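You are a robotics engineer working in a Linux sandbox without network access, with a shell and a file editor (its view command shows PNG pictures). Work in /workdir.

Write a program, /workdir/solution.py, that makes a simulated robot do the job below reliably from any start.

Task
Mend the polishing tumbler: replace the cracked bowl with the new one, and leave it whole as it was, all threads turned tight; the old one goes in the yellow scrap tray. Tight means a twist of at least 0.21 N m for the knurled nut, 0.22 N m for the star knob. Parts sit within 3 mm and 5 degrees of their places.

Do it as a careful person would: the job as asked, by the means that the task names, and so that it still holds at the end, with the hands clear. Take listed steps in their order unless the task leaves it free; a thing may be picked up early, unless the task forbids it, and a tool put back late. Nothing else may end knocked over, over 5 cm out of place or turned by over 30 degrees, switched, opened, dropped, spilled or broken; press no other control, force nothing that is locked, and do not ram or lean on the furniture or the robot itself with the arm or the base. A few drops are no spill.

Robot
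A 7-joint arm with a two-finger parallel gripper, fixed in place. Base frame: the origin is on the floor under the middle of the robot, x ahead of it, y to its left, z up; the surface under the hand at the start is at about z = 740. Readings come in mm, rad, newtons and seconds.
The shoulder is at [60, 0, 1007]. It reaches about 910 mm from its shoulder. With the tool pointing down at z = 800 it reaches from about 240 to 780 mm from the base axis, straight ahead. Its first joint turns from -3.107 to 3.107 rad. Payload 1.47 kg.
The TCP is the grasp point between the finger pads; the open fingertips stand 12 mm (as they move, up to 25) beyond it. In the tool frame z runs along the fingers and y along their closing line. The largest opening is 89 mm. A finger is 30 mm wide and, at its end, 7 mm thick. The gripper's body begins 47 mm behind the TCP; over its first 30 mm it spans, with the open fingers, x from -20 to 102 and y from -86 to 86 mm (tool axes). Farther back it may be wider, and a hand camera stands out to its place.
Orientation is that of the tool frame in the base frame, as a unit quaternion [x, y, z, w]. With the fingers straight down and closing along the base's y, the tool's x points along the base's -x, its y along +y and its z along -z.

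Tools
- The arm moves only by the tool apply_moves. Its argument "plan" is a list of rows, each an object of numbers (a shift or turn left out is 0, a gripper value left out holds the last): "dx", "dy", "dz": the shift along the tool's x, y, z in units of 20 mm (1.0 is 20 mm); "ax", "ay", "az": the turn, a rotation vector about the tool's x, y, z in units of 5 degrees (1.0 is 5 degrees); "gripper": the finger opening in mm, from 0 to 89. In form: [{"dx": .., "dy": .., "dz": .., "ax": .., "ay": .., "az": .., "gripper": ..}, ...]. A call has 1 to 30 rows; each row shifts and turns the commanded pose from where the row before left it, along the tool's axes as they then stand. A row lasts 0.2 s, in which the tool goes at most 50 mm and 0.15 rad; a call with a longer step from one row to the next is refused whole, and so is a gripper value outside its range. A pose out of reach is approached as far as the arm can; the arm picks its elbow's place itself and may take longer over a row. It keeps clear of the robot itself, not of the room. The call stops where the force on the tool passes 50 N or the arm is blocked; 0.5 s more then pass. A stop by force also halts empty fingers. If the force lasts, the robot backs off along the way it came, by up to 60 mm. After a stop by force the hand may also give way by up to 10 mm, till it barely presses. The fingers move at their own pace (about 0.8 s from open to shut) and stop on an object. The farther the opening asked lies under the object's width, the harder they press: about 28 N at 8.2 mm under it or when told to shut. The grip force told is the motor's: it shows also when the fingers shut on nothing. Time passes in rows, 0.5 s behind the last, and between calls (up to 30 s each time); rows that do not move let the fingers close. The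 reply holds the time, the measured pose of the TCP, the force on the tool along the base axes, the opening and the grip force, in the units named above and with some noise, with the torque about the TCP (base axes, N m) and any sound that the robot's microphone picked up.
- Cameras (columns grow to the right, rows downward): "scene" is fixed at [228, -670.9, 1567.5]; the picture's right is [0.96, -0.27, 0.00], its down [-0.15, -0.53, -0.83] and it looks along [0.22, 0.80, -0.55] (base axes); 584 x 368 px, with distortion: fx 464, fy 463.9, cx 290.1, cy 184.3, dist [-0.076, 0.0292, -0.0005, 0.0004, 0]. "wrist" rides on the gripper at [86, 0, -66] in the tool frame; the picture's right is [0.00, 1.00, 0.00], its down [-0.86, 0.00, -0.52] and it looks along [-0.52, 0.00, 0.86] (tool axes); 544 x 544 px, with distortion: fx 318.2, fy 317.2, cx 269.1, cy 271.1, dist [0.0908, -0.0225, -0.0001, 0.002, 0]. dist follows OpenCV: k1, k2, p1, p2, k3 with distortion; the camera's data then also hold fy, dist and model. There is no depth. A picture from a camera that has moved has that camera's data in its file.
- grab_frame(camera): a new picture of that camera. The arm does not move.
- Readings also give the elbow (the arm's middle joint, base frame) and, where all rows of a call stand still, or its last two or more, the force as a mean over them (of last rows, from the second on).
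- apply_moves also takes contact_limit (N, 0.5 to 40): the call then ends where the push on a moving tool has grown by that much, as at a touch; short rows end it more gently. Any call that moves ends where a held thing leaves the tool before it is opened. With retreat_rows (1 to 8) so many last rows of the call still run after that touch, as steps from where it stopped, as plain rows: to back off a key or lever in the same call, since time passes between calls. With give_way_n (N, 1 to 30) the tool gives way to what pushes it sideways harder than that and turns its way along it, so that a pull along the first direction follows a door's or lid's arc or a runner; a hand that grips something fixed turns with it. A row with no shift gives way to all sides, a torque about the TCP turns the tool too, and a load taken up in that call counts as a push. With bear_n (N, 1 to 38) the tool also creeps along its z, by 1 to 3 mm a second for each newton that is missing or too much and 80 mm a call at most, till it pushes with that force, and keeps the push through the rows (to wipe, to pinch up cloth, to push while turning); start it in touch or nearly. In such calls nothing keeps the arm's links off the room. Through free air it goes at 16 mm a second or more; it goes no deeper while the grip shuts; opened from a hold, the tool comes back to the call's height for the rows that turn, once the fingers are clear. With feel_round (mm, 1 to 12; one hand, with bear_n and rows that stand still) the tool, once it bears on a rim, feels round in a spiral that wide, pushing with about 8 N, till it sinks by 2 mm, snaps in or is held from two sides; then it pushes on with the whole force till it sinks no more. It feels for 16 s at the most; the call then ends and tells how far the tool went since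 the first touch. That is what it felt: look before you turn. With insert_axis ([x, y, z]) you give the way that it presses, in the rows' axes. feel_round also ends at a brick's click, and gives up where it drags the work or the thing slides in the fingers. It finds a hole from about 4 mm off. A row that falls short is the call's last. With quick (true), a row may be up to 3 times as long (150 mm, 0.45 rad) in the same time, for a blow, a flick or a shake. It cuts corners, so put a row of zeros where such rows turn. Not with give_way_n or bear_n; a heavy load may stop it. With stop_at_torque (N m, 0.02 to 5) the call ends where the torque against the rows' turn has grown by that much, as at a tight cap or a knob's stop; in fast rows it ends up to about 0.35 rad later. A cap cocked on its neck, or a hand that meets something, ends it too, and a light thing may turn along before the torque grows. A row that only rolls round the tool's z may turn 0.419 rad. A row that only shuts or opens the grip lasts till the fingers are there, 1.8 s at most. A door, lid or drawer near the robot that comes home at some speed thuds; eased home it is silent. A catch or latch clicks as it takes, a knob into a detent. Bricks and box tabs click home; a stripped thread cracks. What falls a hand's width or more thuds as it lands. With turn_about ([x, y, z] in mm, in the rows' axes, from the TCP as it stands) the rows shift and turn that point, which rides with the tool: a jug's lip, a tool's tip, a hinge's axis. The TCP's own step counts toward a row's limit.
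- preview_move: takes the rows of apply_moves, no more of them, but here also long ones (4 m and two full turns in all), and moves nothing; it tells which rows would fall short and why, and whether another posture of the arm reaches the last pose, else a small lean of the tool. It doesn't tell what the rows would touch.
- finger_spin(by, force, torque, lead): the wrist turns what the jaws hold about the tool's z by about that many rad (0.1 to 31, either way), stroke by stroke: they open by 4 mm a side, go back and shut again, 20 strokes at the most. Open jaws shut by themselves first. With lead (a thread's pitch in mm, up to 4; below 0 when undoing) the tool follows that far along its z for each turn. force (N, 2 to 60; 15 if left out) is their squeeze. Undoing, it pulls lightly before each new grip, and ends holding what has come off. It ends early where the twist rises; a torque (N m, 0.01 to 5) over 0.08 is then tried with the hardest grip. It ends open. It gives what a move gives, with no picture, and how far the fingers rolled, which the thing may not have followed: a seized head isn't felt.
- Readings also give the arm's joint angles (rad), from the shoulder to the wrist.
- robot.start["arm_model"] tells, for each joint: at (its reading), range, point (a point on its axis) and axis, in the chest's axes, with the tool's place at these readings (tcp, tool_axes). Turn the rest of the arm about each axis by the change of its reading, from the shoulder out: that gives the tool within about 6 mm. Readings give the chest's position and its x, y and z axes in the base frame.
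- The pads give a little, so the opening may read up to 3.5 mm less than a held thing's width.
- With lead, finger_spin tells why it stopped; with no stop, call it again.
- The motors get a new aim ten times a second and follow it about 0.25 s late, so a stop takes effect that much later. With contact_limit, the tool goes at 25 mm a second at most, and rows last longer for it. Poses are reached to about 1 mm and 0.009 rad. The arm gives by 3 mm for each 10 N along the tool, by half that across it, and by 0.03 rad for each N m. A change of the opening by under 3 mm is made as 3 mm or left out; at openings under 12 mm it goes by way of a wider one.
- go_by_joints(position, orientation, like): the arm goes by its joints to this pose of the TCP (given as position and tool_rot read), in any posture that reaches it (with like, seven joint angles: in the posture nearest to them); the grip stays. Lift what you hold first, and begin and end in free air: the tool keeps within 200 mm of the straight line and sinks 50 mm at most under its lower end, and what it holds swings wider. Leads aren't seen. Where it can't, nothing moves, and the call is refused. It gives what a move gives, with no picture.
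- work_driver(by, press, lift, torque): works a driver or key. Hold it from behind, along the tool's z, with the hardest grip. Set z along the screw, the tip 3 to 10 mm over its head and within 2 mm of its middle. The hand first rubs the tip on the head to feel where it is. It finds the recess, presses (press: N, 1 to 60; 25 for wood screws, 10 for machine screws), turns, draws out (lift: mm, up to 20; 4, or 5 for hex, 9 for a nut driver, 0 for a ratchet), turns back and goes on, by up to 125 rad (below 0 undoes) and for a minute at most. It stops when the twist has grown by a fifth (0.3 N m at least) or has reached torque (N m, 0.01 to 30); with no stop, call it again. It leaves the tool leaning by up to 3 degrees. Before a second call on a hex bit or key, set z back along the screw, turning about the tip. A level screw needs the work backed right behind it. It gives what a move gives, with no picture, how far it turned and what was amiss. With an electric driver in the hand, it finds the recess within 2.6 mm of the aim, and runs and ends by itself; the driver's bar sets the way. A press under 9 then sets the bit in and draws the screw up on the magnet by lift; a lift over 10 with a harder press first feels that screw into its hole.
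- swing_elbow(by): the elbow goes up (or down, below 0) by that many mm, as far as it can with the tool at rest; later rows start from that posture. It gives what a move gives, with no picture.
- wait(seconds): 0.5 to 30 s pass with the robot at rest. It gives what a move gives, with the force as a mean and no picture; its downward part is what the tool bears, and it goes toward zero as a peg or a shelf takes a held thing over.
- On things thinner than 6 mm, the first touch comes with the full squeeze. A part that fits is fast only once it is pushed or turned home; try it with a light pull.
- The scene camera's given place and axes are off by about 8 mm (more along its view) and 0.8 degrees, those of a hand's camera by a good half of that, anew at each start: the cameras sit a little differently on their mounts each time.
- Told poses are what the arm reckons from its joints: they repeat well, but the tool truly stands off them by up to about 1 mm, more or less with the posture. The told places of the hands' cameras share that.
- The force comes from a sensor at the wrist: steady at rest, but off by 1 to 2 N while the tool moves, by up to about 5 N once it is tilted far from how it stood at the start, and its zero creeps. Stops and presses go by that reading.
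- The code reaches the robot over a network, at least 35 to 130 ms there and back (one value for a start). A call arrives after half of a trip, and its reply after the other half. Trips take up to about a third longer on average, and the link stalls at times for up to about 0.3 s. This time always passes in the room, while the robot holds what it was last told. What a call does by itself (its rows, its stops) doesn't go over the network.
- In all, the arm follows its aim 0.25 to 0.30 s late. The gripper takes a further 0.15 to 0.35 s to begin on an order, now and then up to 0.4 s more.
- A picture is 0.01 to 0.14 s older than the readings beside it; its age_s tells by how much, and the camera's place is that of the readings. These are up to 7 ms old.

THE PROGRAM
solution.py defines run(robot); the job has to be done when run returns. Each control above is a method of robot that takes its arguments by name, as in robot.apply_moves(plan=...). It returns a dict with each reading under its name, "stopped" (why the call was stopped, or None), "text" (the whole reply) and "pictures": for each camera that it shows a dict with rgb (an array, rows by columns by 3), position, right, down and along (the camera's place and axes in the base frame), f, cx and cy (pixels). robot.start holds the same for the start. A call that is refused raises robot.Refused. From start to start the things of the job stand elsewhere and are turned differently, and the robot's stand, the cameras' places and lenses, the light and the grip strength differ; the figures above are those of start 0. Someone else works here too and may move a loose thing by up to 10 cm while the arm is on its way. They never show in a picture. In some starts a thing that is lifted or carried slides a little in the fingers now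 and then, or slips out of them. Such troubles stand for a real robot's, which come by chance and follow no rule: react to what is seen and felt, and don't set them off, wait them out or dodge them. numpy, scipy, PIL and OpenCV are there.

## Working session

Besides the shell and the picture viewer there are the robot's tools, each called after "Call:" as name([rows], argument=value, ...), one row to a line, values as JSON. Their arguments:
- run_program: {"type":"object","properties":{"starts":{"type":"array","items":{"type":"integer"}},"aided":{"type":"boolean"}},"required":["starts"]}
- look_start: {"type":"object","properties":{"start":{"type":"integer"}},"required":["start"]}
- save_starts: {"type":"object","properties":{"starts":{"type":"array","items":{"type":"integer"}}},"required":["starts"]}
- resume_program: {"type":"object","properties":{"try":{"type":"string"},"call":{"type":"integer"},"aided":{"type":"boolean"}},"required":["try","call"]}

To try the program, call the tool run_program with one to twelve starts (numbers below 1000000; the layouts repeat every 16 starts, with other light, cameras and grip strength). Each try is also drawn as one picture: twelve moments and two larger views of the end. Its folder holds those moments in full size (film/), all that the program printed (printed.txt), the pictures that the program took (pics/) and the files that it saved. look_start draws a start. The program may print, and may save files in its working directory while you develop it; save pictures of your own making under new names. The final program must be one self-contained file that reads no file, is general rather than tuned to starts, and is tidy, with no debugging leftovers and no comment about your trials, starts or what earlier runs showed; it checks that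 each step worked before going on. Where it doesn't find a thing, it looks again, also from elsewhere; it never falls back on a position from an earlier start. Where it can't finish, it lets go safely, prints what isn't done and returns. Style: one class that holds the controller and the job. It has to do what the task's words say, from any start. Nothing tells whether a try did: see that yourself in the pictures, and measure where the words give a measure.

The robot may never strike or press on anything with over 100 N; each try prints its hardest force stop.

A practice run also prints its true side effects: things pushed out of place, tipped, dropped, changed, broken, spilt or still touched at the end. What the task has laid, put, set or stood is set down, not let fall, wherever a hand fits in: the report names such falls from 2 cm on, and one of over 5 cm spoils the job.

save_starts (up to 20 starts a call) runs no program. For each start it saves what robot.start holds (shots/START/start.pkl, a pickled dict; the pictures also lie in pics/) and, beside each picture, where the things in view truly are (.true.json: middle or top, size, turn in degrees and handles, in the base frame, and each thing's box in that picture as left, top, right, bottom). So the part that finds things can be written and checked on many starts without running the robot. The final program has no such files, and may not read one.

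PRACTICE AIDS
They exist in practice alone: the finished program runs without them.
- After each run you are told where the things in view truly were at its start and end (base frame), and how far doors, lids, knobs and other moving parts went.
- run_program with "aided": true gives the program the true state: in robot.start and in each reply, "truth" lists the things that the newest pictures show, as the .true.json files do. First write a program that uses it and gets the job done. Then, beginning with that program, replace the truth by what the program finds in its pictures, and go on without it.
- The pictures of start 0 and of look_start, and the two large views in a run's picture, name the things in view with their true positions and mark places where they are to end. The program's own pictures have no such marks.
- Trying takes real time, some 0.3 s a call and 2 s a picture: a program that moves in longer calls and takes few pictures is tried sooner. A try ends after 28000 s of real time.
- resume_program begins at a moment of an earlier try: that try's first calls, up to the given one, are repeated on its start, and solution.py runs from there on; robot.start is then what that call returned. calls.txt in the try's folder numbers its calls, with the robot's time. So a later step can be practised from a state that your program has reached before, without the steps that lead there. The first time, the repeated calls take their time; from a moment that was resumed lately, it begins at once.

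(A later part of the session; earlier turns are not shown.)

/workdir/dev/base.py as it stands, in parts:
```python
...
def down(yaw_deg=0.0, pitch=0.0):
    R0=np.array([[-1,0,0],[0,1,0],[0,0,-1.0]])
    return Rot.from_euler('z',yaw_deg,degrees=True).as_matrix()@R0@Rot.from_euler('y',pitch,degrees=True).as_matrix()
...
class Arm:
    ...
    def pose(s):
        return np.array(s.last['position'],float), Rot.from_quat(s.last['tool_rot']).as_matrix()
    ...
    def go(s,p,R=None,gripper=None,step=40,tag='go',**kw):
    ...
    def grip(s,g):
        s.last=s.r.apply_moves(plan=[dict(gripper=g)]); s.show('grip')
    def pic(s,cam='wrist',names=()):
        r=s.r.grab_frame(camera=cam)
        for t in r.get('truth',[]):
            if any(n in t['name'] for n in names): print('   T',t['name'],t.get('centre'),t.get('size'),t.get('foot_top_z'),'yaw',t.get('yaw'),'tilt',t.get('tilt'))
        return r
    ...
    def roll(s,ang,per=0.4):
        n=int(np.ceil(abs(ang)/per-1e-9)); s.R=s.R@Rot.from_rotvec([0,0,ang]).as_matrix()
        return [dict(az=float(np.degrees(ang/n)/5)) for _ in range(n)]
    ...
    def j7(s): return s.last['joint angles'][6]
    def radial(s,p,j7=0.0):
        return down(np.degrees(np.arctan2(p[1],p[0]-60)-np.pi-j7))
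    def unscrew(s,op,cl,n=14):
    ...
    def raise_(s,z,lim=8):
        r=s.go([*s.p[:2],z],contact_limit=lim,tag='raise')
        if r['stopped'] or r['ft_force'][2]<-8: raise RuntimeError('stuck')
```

```bash
cd /workdir; cut -c1-160 runs/006_start0/printed.txt | sed -n 51,58p; python3 -c "
import cv2, numpy as np, glob
f=sorted(glob.glob('runs/006_start0/pics/*wrist.png'))[1:]
print([x[-13:-10] for x in f])
ims=[cv2.imread(x) for x in f]
sel=[1,3,5,7,8,10,11,12,13,14,15,9]
ims=[ims[i] for i in sel]
cv2.imwrite('pics/b.png',np.vstack([np.hstack(ims[i:i+4]) for i in (0,4,8)]))
"
```

```text
go 108.1 [509.1, 335.1, 928.7] err [ 0.1 -0.9  1.7] [0.2 0.1 0.2] F [-0.3, 0.5, 0.8] T [-0.06, -0.04, -0.01] g 59.5 0.0 j7 0.014 
grip 109.5 [509.1, 335.3, 927.3] err [ 0.1 -0.7  0.3] [0.2 0.1 0.2] F [-0.3, 0.7, 0.0] T [-0.06, 0.04, -0.01] g 42.5 28.2 j7 0.014 
   T tumbler lid [510.0, 335.0, 907.0] [156.0, 156.0, 36.0] [889.0, 925.0] yaw -91.0 tilt 0
raise 113.0 [509.2, 335.5, 1000.7] err [ 0.2 -0.5  0.7] [0.2 0.1 0.2] F [0.1, 0.4, -0.9] T [-0.06, 0.03, 0.0] g 42.5 28.0 j7 0.012 
   T tumbler lid [510.0, 336.0, 980.0] [156.0, 156.0, 36.0] [962.0, 998.0] yaw -91.0 tilt 0
go 115.7 [344.8, 379.1, 1001.0] err [-0.2 -0.9  1. ] [0.  0.  0.2] F [-0.2, 0.3, -0.2] T [-0.04, -0.01, 0.0] g 42.5 28.0 j7 1.564 
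go 117.5 [343.8, 379.0, 794.5] err [-1.2 -1.  -0.5] [-0.  -0.5 -0. ] F [-3.9, 0.0, 0.3] T [-0.04, -0.41, -0.27] g 42.5 28.0 j7 1.614 
go 118.6 [343.8, 379.7, 789.5] err [-1.2 -0.3 24.5] [ 0.1 -0.7 -0.4] F [-2.2, 0.0, -2.0] T [0.05, -0.06, -0.15] g 42.5 28.1 j7 1.62 stopped in row 1: the force 
['025', '028', '036', '039', '045', '047', '050', '053', '058', '063', '065', '068', '075', '078', '080', '083']
```

View /workdir/pics/b.png

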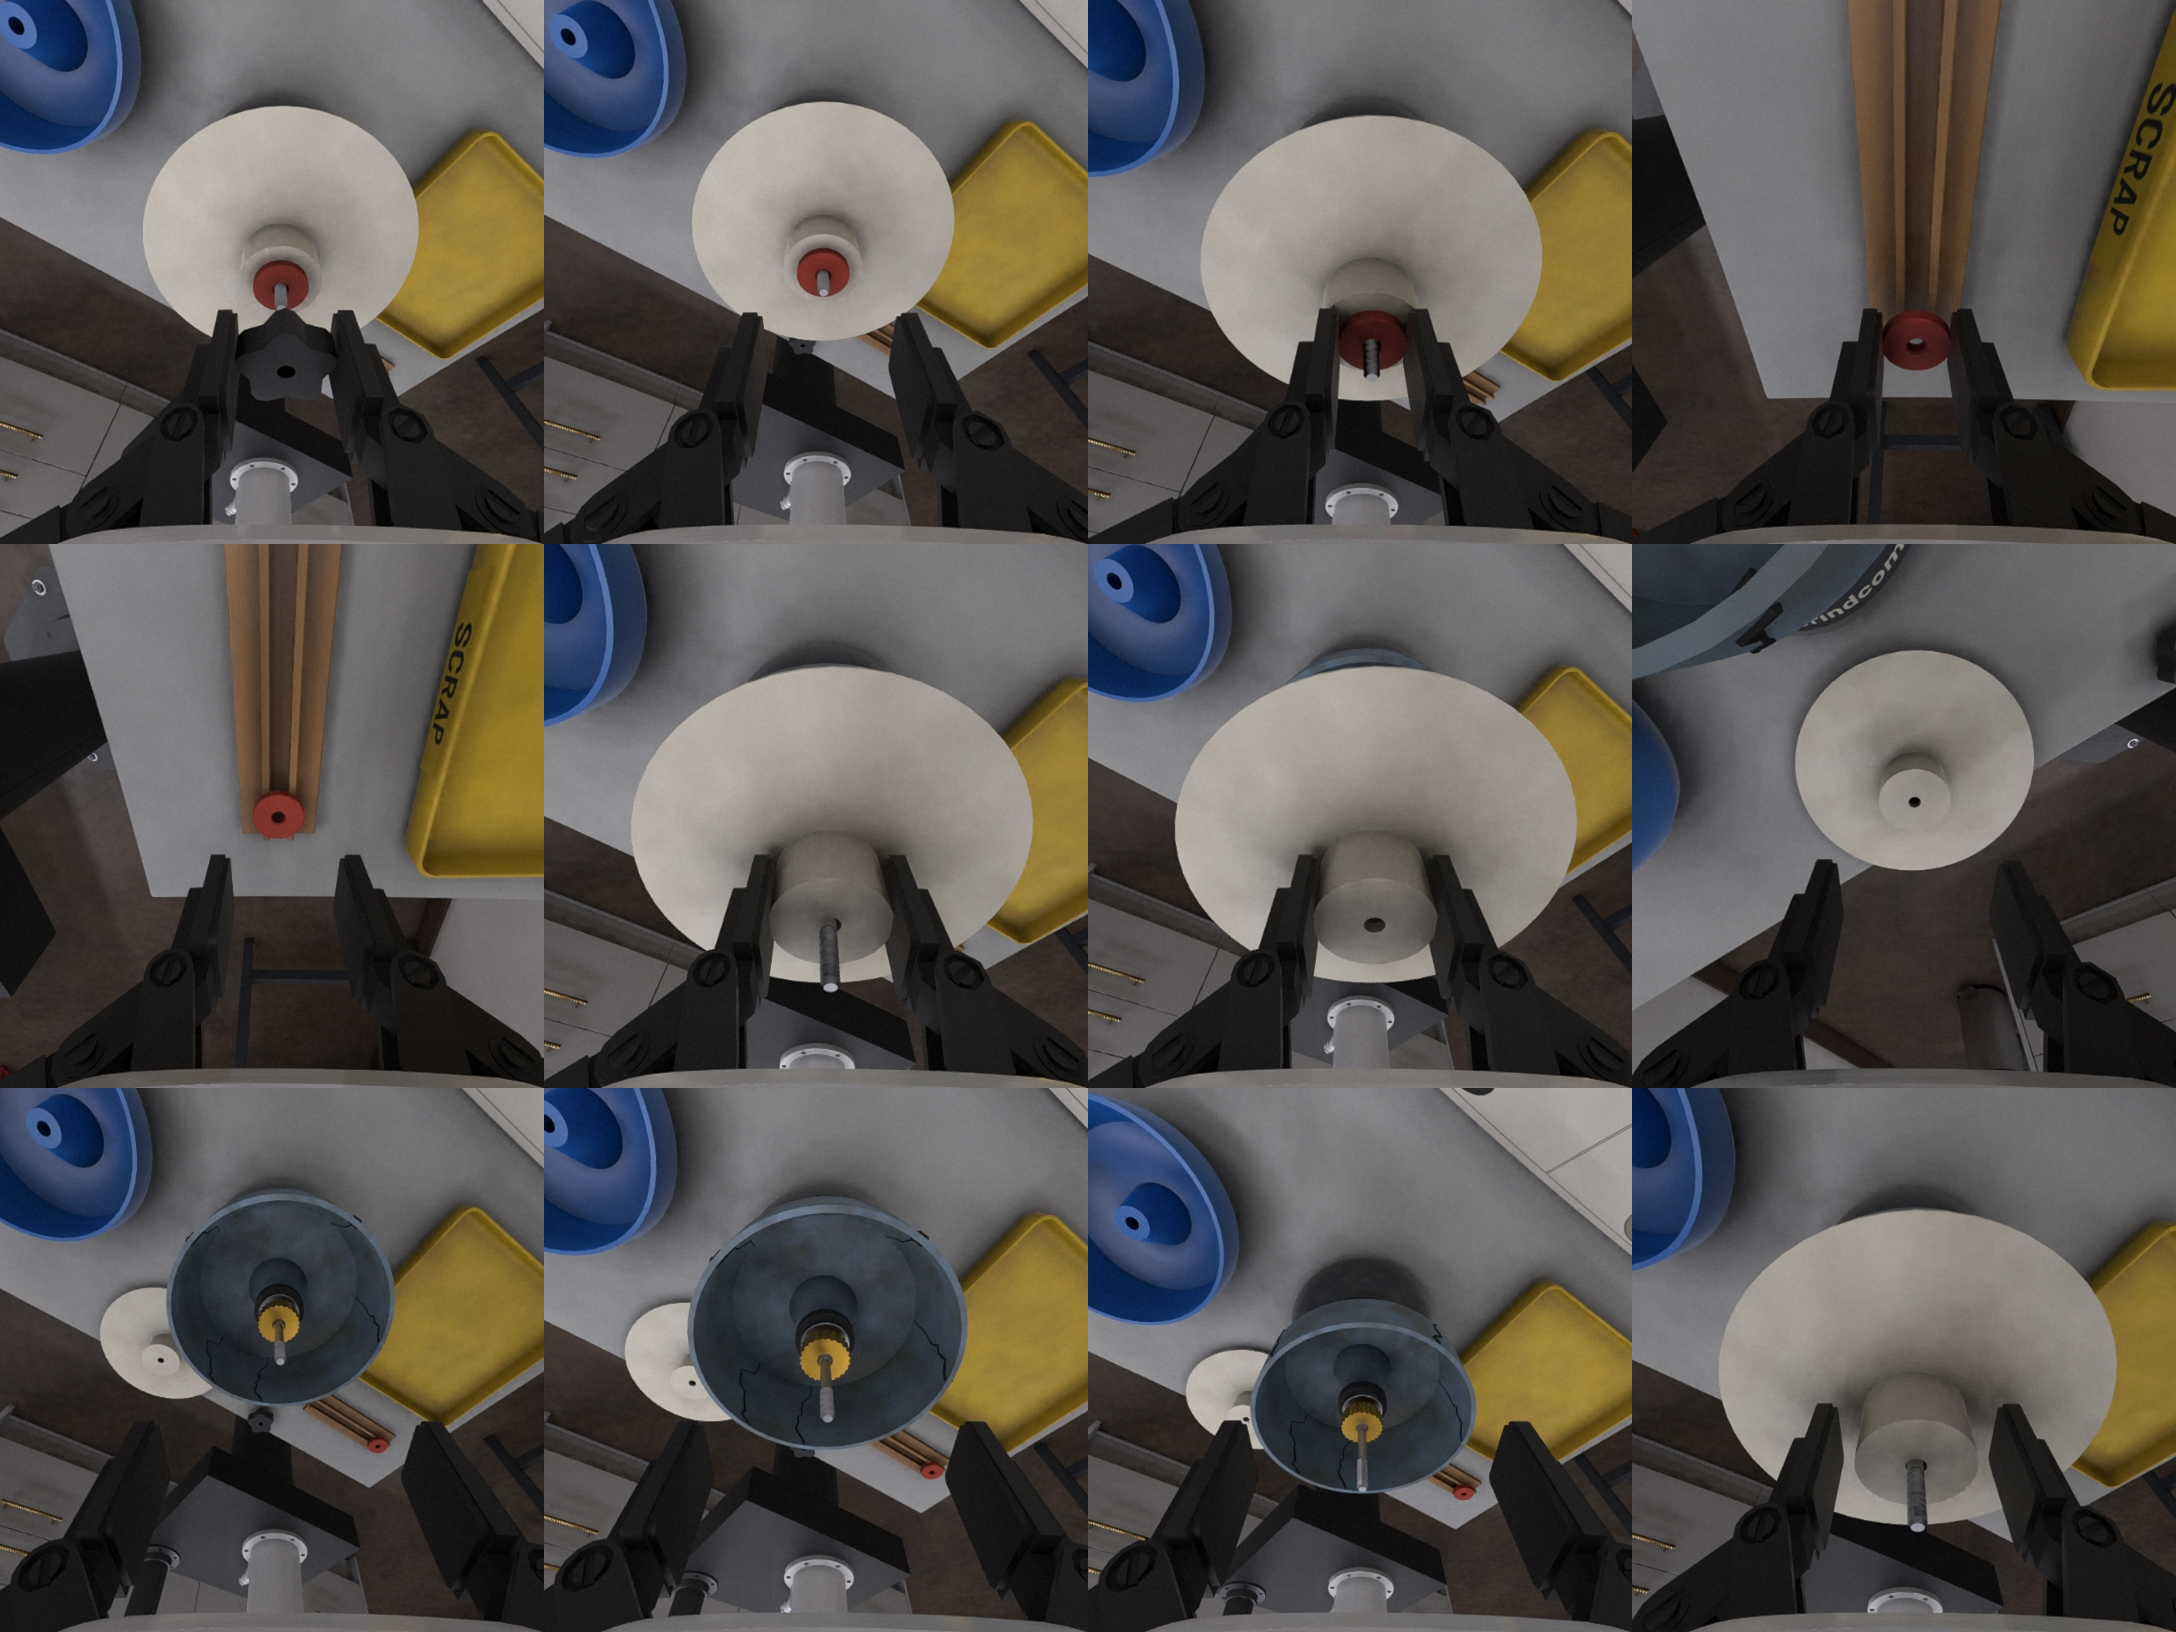

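```bash
cd /workdir; cat dev/base.py > solution.py; cat >> solution.py <<'EOF'
def run(robot):
    a=Arm(robot)
    C=np.array([509,336.0])
    Y=a.radial(C,0)
    a.go([*C,990],Y,gripper=40)
    a.go([*C,910.5],Y,contact_limit=5); a.pic()
    a.unscrew(37,0,n=20)
    a.pic(names=['nut'])
    a.raise_(985)
    a.run(a.roll(-a.j7()))
    a.pic(names=['nut','washer'])
    N=[320,160]
    a.go([*N,985],a.radial(N,0)); a.go([*N,780]); a.go([*N,755],contact_limit=3); a.grip(42); a.go([*N,830]); a.pic(names=['nut'])
    a.go([*N,985]); a.go([*C,985],Y,gripper=32); a.pic()
    a.go([*C,915]); a.go([*C,895],contact_limit=3)
    z=a.pose()[0][2]
    a.go([*C,z+1.0]); a.grip(40); a.pic(); a.grip(0); a.raise_(985); a.pic(names=['steel'])
    W=[388,108]
    a.go([*W,985],down(-90)); a.go([*W,790]); a.go([*W,770],contact_limit=3); a.grip(42); a.go([*W,830]); a.pic(names=['steel'])
    a.go([*W,985]); a.go([*C,985],Y,gripper=48); a.pic()
    a.go([*C,910]); a.go([*C,894],contact_limit=3); a.pic(); a.grip(32); a.raise_(985); a.pic(names=['rubber'])
    W=[388,156]
    a.go([*W,985],down(-90)); a.go([*W,790]); a.go([*W,770],contact_limit=3); a.grip(48); a.go([*W,830]); a.pic(names=['rubber'])
    a.go([*W,1000]); a.go([*C,1000],Y,gripper=26); a.pic()
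    u=(C-[60,0])/np.linalg.norm(C-[60,0]); G=C-73.5*u
    a.go([*G,1000],a.radial(G,1.5708)); a.pic(); a.go([*G,930]); a.pic(); a.go([*G,901],contact_limit=3); a.pic(); a.grip(0); a.pic(names=['cracked'])
    a.raise_(1035); a.pic(names=['cracked'])
    T=np.array([560,126.0]); u=(T-[60,0])/np.linalg.norm(T-[60,0]); G=T-73.5*u
    a.go([*G,1035],a.radial(G,1.5708)); a.go([*G,840]); a.pic(names=['cracked']); a.go([*G,810],contact_limit=3); a.grip(26); a.go([*G,880]); a.pic(names=['cracked'])
    a.go([*G,1020]); a.go([*C,1020],Y); a.pic(); a.go([*C,985]); a.pic()
    a.go([*C,985],a.radial(C,1.57)); a.pic(); a.go([*C,985],a.radial(C,-1.57)); a.pic()
    a.go([*C,1020],Y)
    B=np.array([489,541.0]); u=(B-[60,0])/np.linalg.norm(B-[60,0]); G=B-73.5*u
    a.go([*G,1020],a.radial(G,-1.5708)); a.pic(); a.go([*G,850]); a.pic(names=['new']); a.go([*G,816],contact_limit=3); a.pic(); a.grip(0); a.pic(names=['new'])
    a.raise_(840); a.go([*G,1032]); a.pic(names=['new'])
    u=(C-[60,0])/np.linalg.norm(C-[60,0]); G=C-73.5*u
    a.go([*G,1032],a.radial(G,-1.5708)); a.pic(names=['new'])
    a.go([*G,1010],contact_limit=2); a.pic(names=['new'])
EOF
```

```text
(no output)
```

Call:
resume_program(try="006_start0", call=65, aided=true)

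```text
start 0: the program ran to its end; ended at 310 s after 102 calls; force stops 0; side effects: tumbler bowl is still touched; picture: runs/007_start0/film.png
truly, at the start (base frame, mm): tumbler base middle [509.0, 336.0, 843.0], turned -91.0 degrees; new bowl middle [489.0, 541.0, 775.0], turned -52.0 degrees; tumbler lid middle [509.0, 336.0, 907.0], turned -91.0 degrees; red fibre washer middle [509.0, 336.0, 928.0], turned -91.0 degrees; star knob middle [509.0, 336.0, 941.0], turned -91.0 degrees; cracked bowl middle [509.0, 336.0, 860.0], turned -91.0 degrees; yellow scrap tray top [560.0, 126.0, 744.0], turned 92.0 degrees; ribbed washer rest middle [388.0, 110.0, 746.0], turned -90.0 degrees
truly, at the end (base frame, mm): tumbler base middle [509.0, 336.0, 843.0], turned -91.0 degrees; new bowl middle [509.0, 335.0, 969.0], turned -68.0 degrees; rubber cushion middle [388.0, 155.0, 757.0], turned -36.0 degrees; thick steel washer middle [389.0, 108.0, 755.0], turned -37.0 degrees; tumbler lid middle [345.0, 380.0, 758.0], turned -166.0 degrees; red fibre washer middle [388.0, 60.0, 756.0], turned -44.0 degrees; knurled nut middle [321.0, 161.0, 748.0], turned -133.0 degrees; star knob middle [321.0, 220.0, 750.0], turned -104.0 degrees; cracked bowl middle [560.0, 126.0, 779.0], turned -112.0 degrees; ribbed washer rest middle [388.0, 110.0, 746.0], turned -90.0 degrees; yellow scrap tray middle [560.0, 126.0, 752.0], turned -88.0 degrees; tumbler leaflet middle [799.0, 307.0, 873.0], turned -86.0 degrees
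08.0, 879.9] err [-0.7 -0.  -0.1] [-0.1 -0.1 -0. ] F [-0.4, 0.2, -0.1] T [-0.02, -0.04, 0.01] g 25.8 0.0 j7 1.562 
   T cracked bowl [560.0, 126.0, 779.0] [151.0, 151.0, 70.0] [744.0, 814.0] yaw -112.0 tilt 0
go 276.9 [487.8, 108.2, 1019.8] err [-0.9  0.2 -0.2] [-0.1 -0.1 -0. ] F [-0.1, 0.0, 0.4] T [0.02, 0.01, 0.01] g 25.8 0.1 j7 1.566 
go 280.7 [509.1, 336.4, 1020.1] err [0.1 0.4 0.1] [-0.1  0.2  0. ] F [-0.1, -0.1, 0.3] T [0.03, 0.0, 0.01] g 25.8 0.0 j7 0.042 
go 281.6 [509.0, 335.7, 984.2] err [ 0.  -0.3 -0.8] [-0.1  0.3  0. ] F [-0.1, 0.2, 0.0] T [-0.01, 0.0, 0.0] g 25.8 0.1 j7 0.045 
go 284.9 [508.8, 336.3, 984.6] err [-0.2  0.3 -0.4] [ 0.1 -0.1 -0.1] F [0.0, 0.2, 0.2] T [-0.02, 0.01, 0.01] g 25.8 0.1 j7 1.583 
go 290.5 [508.7, 336.5, 984.3] err [-0.3  0.5 -0.7] [-0.3  0.2  0.2] F [-0.3, -0.1, 0.1] T [0.01, -0.03, 0.01] g 25.8 0.0 j7 -1.477 
go 293.7 [509.4, 335.9, 1019.6] err [ 0.4 -0.1 -0.4] [0.1 0.1 0. ] F [-0.3, 0.4, 0.4] T [-0.05, -0.02, 0.01] g 25.8 0.0 j7 0.047 
go 297.3 [443.2, 483.3, 1020.1] err [-0.1 -0.1  0.1] [-0.3  0.1  0.2] F [-0.5, 0.0, 0.4] T [0.01, -0.05, 0.01] g 25.8 0.0 j7 -1.422 
go 298.9 [442.5, 483.8, 850.1] err [-0.8  0.4  0.1] [-0.3  0.1  0.1] F [-0.2, 0.5, 0.6] T [-0.05, -0.02, 0.02] g 25.8 0.0 j7 -1.375 
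   T new bowl [489.0, 541.0, 775.0] [151.0, 151.0, 70.0] [740.0, 810.0] yaw -52.0 tilt 0
go 300.9 [442.9, 483.2, 815.3] err [-0.4 -0.2 -0.7] [-0.4  0.2  0.1] F [-0.2, 0.3, 0.3] T [-0.04, -0.01, 0.01] g 25.8 0.1 j7 -1.361 
grip 302.4 [442.9, 483.1, 815.4] err [-0.4 -0.3 -0.6] [-0.3  0.1 -0. ] F [0.0, 0.2, 0.3] T [0.0, -0.02, 0.01] g 5.1 26.9 j7 -1.36 
   T new bowl [489.0, 539.0, 775.0] [151.0, 151.0, 70.0] [740.0, 810.0] yaw -54.0 tilt 0
raise 304.0 [442.5, 483.0, 839.0] err [-0.8 -0.4 -1. ] [-0.1  0.3  0.1] F [-0.1, 0.2, -1.7] T [-0.11, 0.08, 0.0] g 5.1 27.1 j7 -1.374 
go 305.7 [442.6, 483.8, 1031.5] err [-0.7  0.4 -0.5] [-0.1  0.3  0.1] F [-0.4, 0.0, -1.4] T [-0.08, 0.04, 0.0] g 5.1 27.0 j7 -1.433 
   T new bowl [489.0, 540.0, 990.0] [151.0, 151.0, 70.0] [954.0, 1026.0] yaw -54.0 tilt 1
go 308.1 [450.7, 292.9, 1032.2] err [0.5 0.9 0.2] [ 0.   0.3 -0. ] F [-0.1, 0.2, -1.6] T [-0.09, 0.1, 0.01] g 5.1 27.1 j7 -1.559 
   T new bowl [510.0, 335.0, 991.0] [151.0, 151.0, 70.0] [955.0, 1027.0] yaw -68.0 tilt 1
go 309.8 [450.3, 293.0, 1009.6] err [ 0.1  1.  -0.4] [ 0.   0.3 -0. ] F [-0.3, 0.2, -1.4] T [-0.09, 0.07, 0.01] g 5.1 26.9 j7 -1.555 
   T new bowl [509.0, 335.0, 969.0] [151.0, 151.0, 70.0] [933.0, 1004.0] yaw -68.0 tilt 1
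```

```bash
cd /workdir; ls runs; cut -c1-150 runs/007*/printed.txt | head -75
```

```text
002_start0
003_start0
004_start0
005_start0
006_start0
007_start0
go 129.2 [509.2, 335.8, 991.0] err [ 0.2 -0.2  1. ] [ 0.1  0.  -0.1] F [-0.3, 0.3, 0.0] T [-0.03, -0.02, 0.0] g 39.4 0.0 j7 0.016 
go 133.0 [509.3, 336.0, 910.8] err [0.3 0.  0.3] [ 0.1  0.  -0.1] F [0.2, 0.3, -0.1] T [-0.04, 0.04, 0.0] g 39.4 0.0 j7 0.021 
wind 134.8 [509.5, 336.0, 911.3] err [0.5 0.  0.8] [ 0.2 -0.2 -0.3] F [-0.3, 0.4, 0.0] T [-0.06, -0.04, 0.0] g 39.4 0.0 j7 2.115 
grip 136.0 [508.2, 336.2, 911.0] err [-0.8  0.2  0.5] [ 0.1 -0.1 -0.2] F [-2.7, -0.1, 0.6] T [-0.08, 0.05, 0.0] g 27.9 28.3 j7 2.114 
break 137.3 [508.2, 336.0, 910.5] err [-0.8  0.   0. ] [-0.2  0.3 -0.6] F [-4.5, -1.3, -0.2] T [0.03, -0.04, -0.32] g 27.2 27.8 j7 1.74 
stroke0 140.3 [508.4, 335.8, 911.3] err [-0.6 -0.2 -3.4] [0.  0.2 0.1] F [-2.5, -0.5, -6.4] T [0.05, -0.01, -0.01] g 27.2 27.9 j7 -2.128 
stroke1 147.5 [509.0, 336.1, 912.7] err [ 0.   0.1 -2.7] [-0.1  0.2  0.1] F [-0.6, -1.7, -6.5] T [-0.05, -0.05, -0.02] g 27.5 27.6 j7 -2.129 
stroke2 154.9 [509.3, 335.9, 913.5] err [ 0.3 -0.1 -2.6] [-0.2  0.  -0. ] F [-0.6, -1.9, -6.2] T [-0.02, -0.05, 0.04] g 27.5 28.2 j7 -2.117 
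stroke3 162.3 [508.6, 335.9, 914.1] err [-0.4 -0.1 -2.7] [-0.2  0.1 -0. ] F [-2.8, -0.8, -3.4] T [0.04, -0.08, -0.01] g 27.2 28.1 j7 -2.124 
stroke4 169.8 [508.9, 336.0, 915.0] err [-0.1  0.  -2.5] [-0.2  0.1 -0.3] F [-0.6, -1.8, -6.0] T [-0.06, 0.01, -0.02] g 27.9 28.0 j7 -2.126 
stroke5 177.2 [508.6, 336.0, 915.3] err [-0.4  0.  -2.9] [-0.1  0.   0.1] F [-3.1, -1.2, -3.9] T [0.0, -0.09, -0.01] g 27.2 27.1 j7 -2.119 
stroke6 184.6 [509.1, 335.7, 916.4] err [ 0.1 -0.3 -2.5] [-0.1  0.1  0.2] F [-0.5, -1.4, -6.7] T [0.01, -0.05, 0.03] g 27.5 27.9 j7 -2.131 
stroke7 191.8 [509.2, 335.9, 917.0] err [ 0.2 -0.1 -2.6] [-0.2  0.   0.1] F [-0.2, -1.8, -6.4] T [0.01, -0.01, 0.04] g 27.5 28.0 j7 -2.128 
stroke8 199.0 [509.3, 336.5, 921.3] err [0.3 0.5 1. ] [-0.  -0.1 -0. ] F [-0.5, -0.1, -0.6] T [-0.02, -0.04, 0.01] g 27.2 27.9 j7 -2.119 
   T knurled nut [509.0, 336.0, 903.0] [28.0, 28.0, 16.0] [895.0, 911.0] yaw 0.0 tilt 0
raise 202.2 [509.2, 336.4, 985.3] err [0.2 0.4 0.3] [-0.  -0.1 -0. ] F [-0.1, 0.3, -0.5] T [-0.04, 0.0, 0.01] g 27.2 28.1 j7 -2.135 
run 204.1 [508.9, 336.7, 985.9] err [-0.1  0.7  0.9] [0.  0.  0.1] F [0.0, 0.4, -0.5] T [-0.06, 0.03, 0.0] g 27.2 27.8 j7 -0.054 
   T thick steel washer [510.0, 336.0, 881.0] [29.0, 29.0, 5.0] [879.0, 884.0] yaw -89.0 tilt 0
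   T red fibre washer [387.0, 60.0, 756.0] [28.0, 28.0, 6.0] [753.0, 759.0] yaw -44.0 tilt 0
   T knurled nut [510.0, 337.0, 968.0] [28.0, 28.0, 16.0] [960.0, 976.0] yaw -122.0 tilt 0
   T ribbed washer rest [388.0, 110.0, 746.0] [140.0, 44.0, 13.0] [740.0, 753.0] yaw -90.0 tilt 0
go 206.2 [320.0, 160.1, 985.0] err [0.  0.1 0. ] [-0.1  0.1  0.1] F [-0.2, 0.4, -0.6] T [-0.06, -0.01, 0.01] g 27.2 28.3 j7 -0.023 
go 208.0 [320.1, 160.4, 780.2] err [0.1 0.4 0.2] [-0.2  0.2  0.1] F [0.0, 0.1, -0.5] T [-0.02, 0.01, 0.01] g 27.2 27.7 j7 -0.014 
go 209.5 [320.1, 160.9, 765.5] err [ 0.1  0.9 10.5] [-0.2  0.2  0.1] F [-1.0, -0.1, 0.8] T [-0.01, -0.06, 0.01] g 26.9 27.9 j7 -0.007 stopped in row 1
grip 210.7 [320.1, 160.9, 765.5] err [0. 0. 0.] [0. 0. 0.] F [-0.4, 0.1, -0.1] T [-0.01, -0.05, 0.01] g 42.2 0.1 j7 -0.007 
go 211.7 [320.5, 159.5, 830.2] err [ 0.5 -0.5  0.2] [ 0.1 -0.2  0. ] F [-0.2, 0.1, -0.1] T [-0.02, 0.0, 0.01] g 42.2 0.2 j7 -0.028 
   T knurled nut [321.0, 161.0, 748.0] [28.0, 28.0, 16.0] [740.0, 756.0] yaw -133.0 tilt 0
go 213.1 [318.8, 158.8, 985.3] err [-1.2 -1.2  0.3] [ 0.1 -0.2  0. ] F [-0.4, 0.6, 0.4] T [-0.09, -0.04, 0.01] g 42.2 0.1 j7 -0.037 
go 215.2 [509.1, 335.5, 986.3] err [ 0.1 -0.5  1.3] [ 0.1 -0.1  0. ] F [-0.2, 0.4, 0.0] T [-0.06, -0.02, 0.01] g 32.0 0.0 j7 0.028 
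go 216.2 [509.6, 334.9, 916.6] err [ 0.6 -1.1  1.6] [ 0.1 -0.1  0. ] F [-0.2, 0.2, 0.0] T [-0.02, -0.01, 0.01] g 32.0 0.1 j7 0.035 
go 217.7 [508.8, 335.1, 903.7] err [-0.2 -0.9  8.7] [ 0.3 -0.   0. ] F [-0.6, 0.0, 0.8] T [-0.05, 0.01, 0.02] g 32.0 0.3 j7 0.037 stopped in row 1: th
go 218.4 [509.1, 336.0, 904.9] err [0.1 0.  0.2] [-0.1 -0.  -0. ] F [-0.3, 0.2, 0.4] T [-0.03, -0.03, 0.01] g 32.0 0.0 j7 0.038 
grip 219.6 [509.1, 336.0, 904.9] err [0.1 0.  0.2] [-0.1 -0.  -0. ] F [-0.3, 0.1, 0.4] T [-0.02, -0.02, 0.01] g 40.1 0.1 j7 0.038 
grip 220.8 [509.0, 336.1, 905.0] err [0.  0.1 0.3] [-0.1 -0.  -0. ] F [-0.3, 0.1, 0.3] T [-0.02, -0.01, 0.02] g 28.9 27.8 j7 0.038 
raise 224.6 [508.7, 336.5, 985.6] err [-0.3  0.5  0.6] [-0.1 -0.  -0. ] F [-0.3, 0.1, -0.3] T [-0.01, -0.03, 0.01] g 28.9 27.8 j7 0.031 
   T thick steel washer [509.0, 336.0, 962.0] [29.0, 29.0, 5.0] [960.0, 965.0] yaw -89.0 tilt 0
go 226.9 [387.3, 108.3, 984.1] err [-0.7  0.3 -0.9] [ 0.1 -0.2 -0.2] F [-0.2, 0.1, -0.2] T [-0.01, -0.01, 0.02] g 28.9 27.4 j7 -1.232 
go 228.4 [388.4, 108.0, 789.7] err [ 0.4  0.  -0.3] [ 0.1 -0.2 -0.3] F [-0.3, 0.2, -0.5] T [-0.03, -0.03, 0.01] g 28.9 27.5 j7 -1.243 
go 229.8 [388.5, 108.1, 778.5] err [0.5 0.1 8.5] [ 0.1 -0.2 -0.3] F [0.1, 0.2, 0.7] T [-0.02, 0.0, 0.01] g 28.9 28.2 j7 -1.246 stopped in row 1: the f
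grip 231.0 [388.4, 108.1, 778.4] err [-0.1  0.  -0.1] [0. 0. 0.] F [-0.3, 0.2, 0.2] T [-0.02, -0.02, 0.02] g 41.5 0.0 j7 -1.246 
go 232.0 [387.6, 108.2, 830.0] err [-0.4  0.2  0. ] [-0.  -0.2 -0. ] F [0.0, 0.1, -0.2] T [-0.02, 0.01, 0.01] g 41.5 0.0 j7 -1.236 
   T thick steel washer [389.0, 108.0, 755.0] [29.0, 29.0, 5.0] [753.0, 758.0] yaw -37.0 tilt 0
go 233.4 [387.8, 108.5, 984.8] err [-0.2  0.5 -0.2] [ 0.1 -0.2  0. ] F [-0.2, 0.0, 0.0] T [0.01, -0.01, 0.02] g 41.5 0.1 j7 -1.232 
go 235.6 [508.8, 337.2, 984.3] err [-0.2  1.2 -0.7] [-0.3  0.4  0.2] F [-0.3, -0.1, -0.2] T [0.02, -0.04, 0.02] g 47.6 0.2 j7 0.042 
go 236.8 [508.3, 337.0, 908.9] err [-0.7  1.  -1.1] [-0.   0.1  0.3] F [-0.1, 0.1, -0.2] T [-0.02, 0.0, 0.01] g 47.6 0.1 j7 0.049 
go 238.2 [508.5, 337.1, 899.6] err [-0.5  1.1  5.6] [0.  0.  0.3] F [-1.2, -0.6, 0.8] T [0.03, -0.08, 0.02] g 47.6 0.0 j7 0.051 stopped in row 1: the 
grip 239.4 [508.7, 337.0, 899.6] err [ 0.2 -0.1  0. ] [0. 0. 0.] F [0.1, -0.2, 0.1] T [-0.06, -0.01, 0.02] g 35.7 9.9 j7 0.051 
raise 243.4 [508.4, 336.6, 985.2] err [-0.1 -0.5  0.2] [0. 0. 0.] F [-0.2, 0.2, -0.2] T [-0.03, -0.02, 0.01] g 35.7 10.0 j7 0.038 
   T rubber cushion [508.0, 336.0, 961.0] [36.0, 36.0, 8.0] [957.0, 965.0] yaw -89.0 tilt 0
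go 245.6 [387.6, 156.4, 985.1] err [-0.4  0.4  0.1] [-0.2 -0.  -0.2] F [-0.3, 0.7, -0.3] T [-0.1, -0.03, 0.01] g 35.7 10.3 j7 -1.147 
go 247.2 [387.2, 155.9, 790.0] err [-0.8 -0.1  0. ] [-0.2 -0.  -0.2] F [0.2, -0.1, 0.1] T [0.02, 0.04, 0.01] g 35.7 9.3 j7 -1.115 
go 248.5 [387.3, 156.3, 781.4] err [-0.7  0.3 11.4] [-0.2 -0.  -0.3] F [-0.1, 0.5, 0.1] T [-0.06, -0.01, 0.01] g 35.7 10.0 j7 -1.108 stopped in row 1:
grip 249.7 [387.2, 156.3, 781.4] err [-0.1  0.   0. ] [-0.   0.   0.2] F [-0.1, 0.6, -0.2] T [-0.08, -0.01, 0.01] g 47.9 0.0 j7 -1.108 
go 250.6 [387.6, 155.6, 829.6] err [-0.4 -0.4 -0.4] [0. 0. 0.] F [-0.5, 0.1, -0.2] T [-0.02, -0.05, 0.01] g 47.9 0.1 j7 -1.131 
   T rubber cushion [388.0, 155.0, 757.0] [36.0, 36.0, 8.0] [753.0, 761.0] yaw -36.0 tilt 0
go 252.3 [387.8, 155.4, 999.8] err [-0.2 -0.6 -0.2] [0. 0. 0.] F [-0.4, 0.1, -0.6] T [0.0, -0.05, 0.01] g 47.9 0.2 j7 -1.148 
go 254.4 [509.0, 336.3, 1000.6] err [0.  0.3 0.6] [-0.1  0.3  0.3] F [-0.3, 0.0, 0.2] T [0.0, -0.04, 0.01] g 25.8 0.1 j7 0.044 
go 257.7 [450.3, 291.3, 1000.0] err [ 0.1 -0.7  0. ] [ 0.2 -0.2  0.4] F [-0.1, 0.3, 0.1] T [-0.03, 0.0, 0.01] g 25.8 0.0 j7 1.566 
go 258.7 [450.5, 292.1, 931.3] err [0.3 0.1 1.3] [ 0.3 -0.2  0.5] F [-0.1, 0.0, 0.1] T [0.01, 0.0, 0.01] g 25.8 0.1 j7 1.573 
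go 260.5 [450.0, 291.9, 900.9] err [-0.2 -0.1 -0.1] [ 0.2 -0.2  0.5] F [-0.3, 0.0, 0.3] T [0.0, -0.03, 0.01] g 25.8 0.1 j7 1.578 
grip 261.9 [449.8, 291.5, 901.0] err [-0.4 -0.5  0. ] [ 0.2 -0.1  0.5] F [0.1, -0.2, 0.3] T [-0.02, 0.0, -0.02] g 5.1 27.1 j7 1.578 
   T cracked bowl [508.0, 335.0, 860.0] [151.0, 151.0, 70.0] [825.0, 895.0] yaw -90.0 tilt 0
raise 267.9 [449.8, 291.5, 1035.3] err [-0.4 -0.5  0.3] [0.  0.  0.5] F [-0.1, 0.0, -1.6] T [-0.07, 0.1, 0.0] g 5.1 26.9 j7 1.564 
   T cracked bowl [508.0, 335.0, 994.0] [151.0, 151.0, 70.0] [958.0, 1030.0] yaw -89.0 tilt 0
go 269.8 [489.5, 107.3, 1034.3] err [ 0.8 -0.7 -0.7] [0.1 0.2 0.4] F [-0.3, 0.2, -1.5] T [-0.07, 0.08, 0.01] g 5.1 27.1 j7 1.566 
go 271.3 [489.9, 108.0, 839.6] err [ 1.2 -0.  -0.4] [0.2 0.  0.4] F [0.0, 0.2, -1.5] T [-0.05, 0.13, 0.01] g 5.1 27.1 j7 1.557 
   T cracked bowl [560.0, 126.0, 798.0] [151.0, 151.0, 70.0] [762.0, 833.0] yaw -112.0 tilt 0
go 273.1 [489.9, 108.4, 820.0] err [ 1.2  0.4 10. ] [ 0.3 -0.1  0.4] F [-0.7, 0.0, 0.7] T [-0.04, -0.05, 0.0] g 5.1 26.9 j7 1.555 stopped in row 1: th
grip 274.5 [489.7, 108.4, 819.9] err [-0.2  0.  -0.1] [-0.2 -0.  -0. ] F [-0.1, -0.2, 0.1] T [0.03, -0.01, 0.01] g 25.8 0.1 j7 1.555 
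go 275.5 [488.0, 108.0, 879.9] err [-0.7 -0.  -0.1] [-0.1 -0.1 -0. ] F [-0.4, 0.2, -0.1] T [-0.02, -0.04, 0.01] g 25.8 0.0 j7 1.562 
   T cracked bowl [560.0, 126.0, 779.0] [151.0, 151.0, 70.0] [744.0, 814.0] yaw -112.0 tilt 0
go 276.9 [487.8, 108.2, 1019.8] err [-0.9  0.2 -0.2] [-0.1 -0.1 -0. ] F [-0.1, 0.0, 0.4] T [0.02, 0.01, 0.01] g 25.8 0.1 j7 1.566 
go 280.7 [509.1, 336.4, 1020.1] err [0.1 0.4 0.1] [-0.1  0.2  0. ] F [-0.1, -0.1, 0.3] T [0.03, 0.0, 0.01] g 25.8 0.0 j7 0.042 
go 281.6 [509.0, 335.7, 984.2] err [ 0.  -0.3 -0.8] [-0.1  0.3  0. ] F [-0.1, 0.2, 0.0] T [-0.01, 0.0, 0.0] g 25.8 0.1 j7 0.045 
go 284.9 [508.8, 336.3, 984.6] err [-0.2  0.3 -0.4] [ 0.1 -0.1 -0.1] F [0.0, 0.2, 0.2] T [-0.02, 0.01, 0.01] g 25.8 0.1 j7 1.583 
```

```bash
cd /workdir; python3 -c "
import cv2, numpy as np, glob
f=sorted(glob.glob('runs/007_start0/pics/*wrist.png'))
print([(i,x[-13:-10]) for i,x in enumerate(f)])
f=f[-30:]
ims=[cv2.imread(x) for x in f]
for im,x in zip(ims,f): cv2.putText(im,x[-13:-10],(5,25),0,0.9,(0,255,0),2)
sel=[1,2,3,5,6,7,9,10,11,12,15,16,17,18,19,22,23,26,28,29]
ims=[ims[i] for i in sel]
m=np.vstack([np.hstack(ims[i:i+5]) for i in (0,5,10,15)])
cv2.imwrite('pics/b.png',cv2.resize(m,None,fx=.75,fy=.75,interpolation=cv2.INTER_AREA))
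"; tail -3 runs/007_start0/calls.txt
```

```text
[(0, '088'), (1, '106'), (2, '110'), (3, '116'), (4, '120'), (5, '125'), (6, '129'), (7, '135'), (8, '138'), (9, '142'), (10, '145'), (11, '152'), (12, '155'), (13, '157'), (14, '159'), (15, '161'), (16, '163'), (17, '166'), (18, '169'), (19, '173'), (20, '176'), (21, '178'), (22, '181'), (23, '183'), (24, '186'), (25, '188'), (26, '191'), (27, '193'), (28, '196'), (29, '198'), (30, '200')]
165 308.1 s grab_frame
166 309.8 s apply_moves
167 309.8 s grab_frame
```

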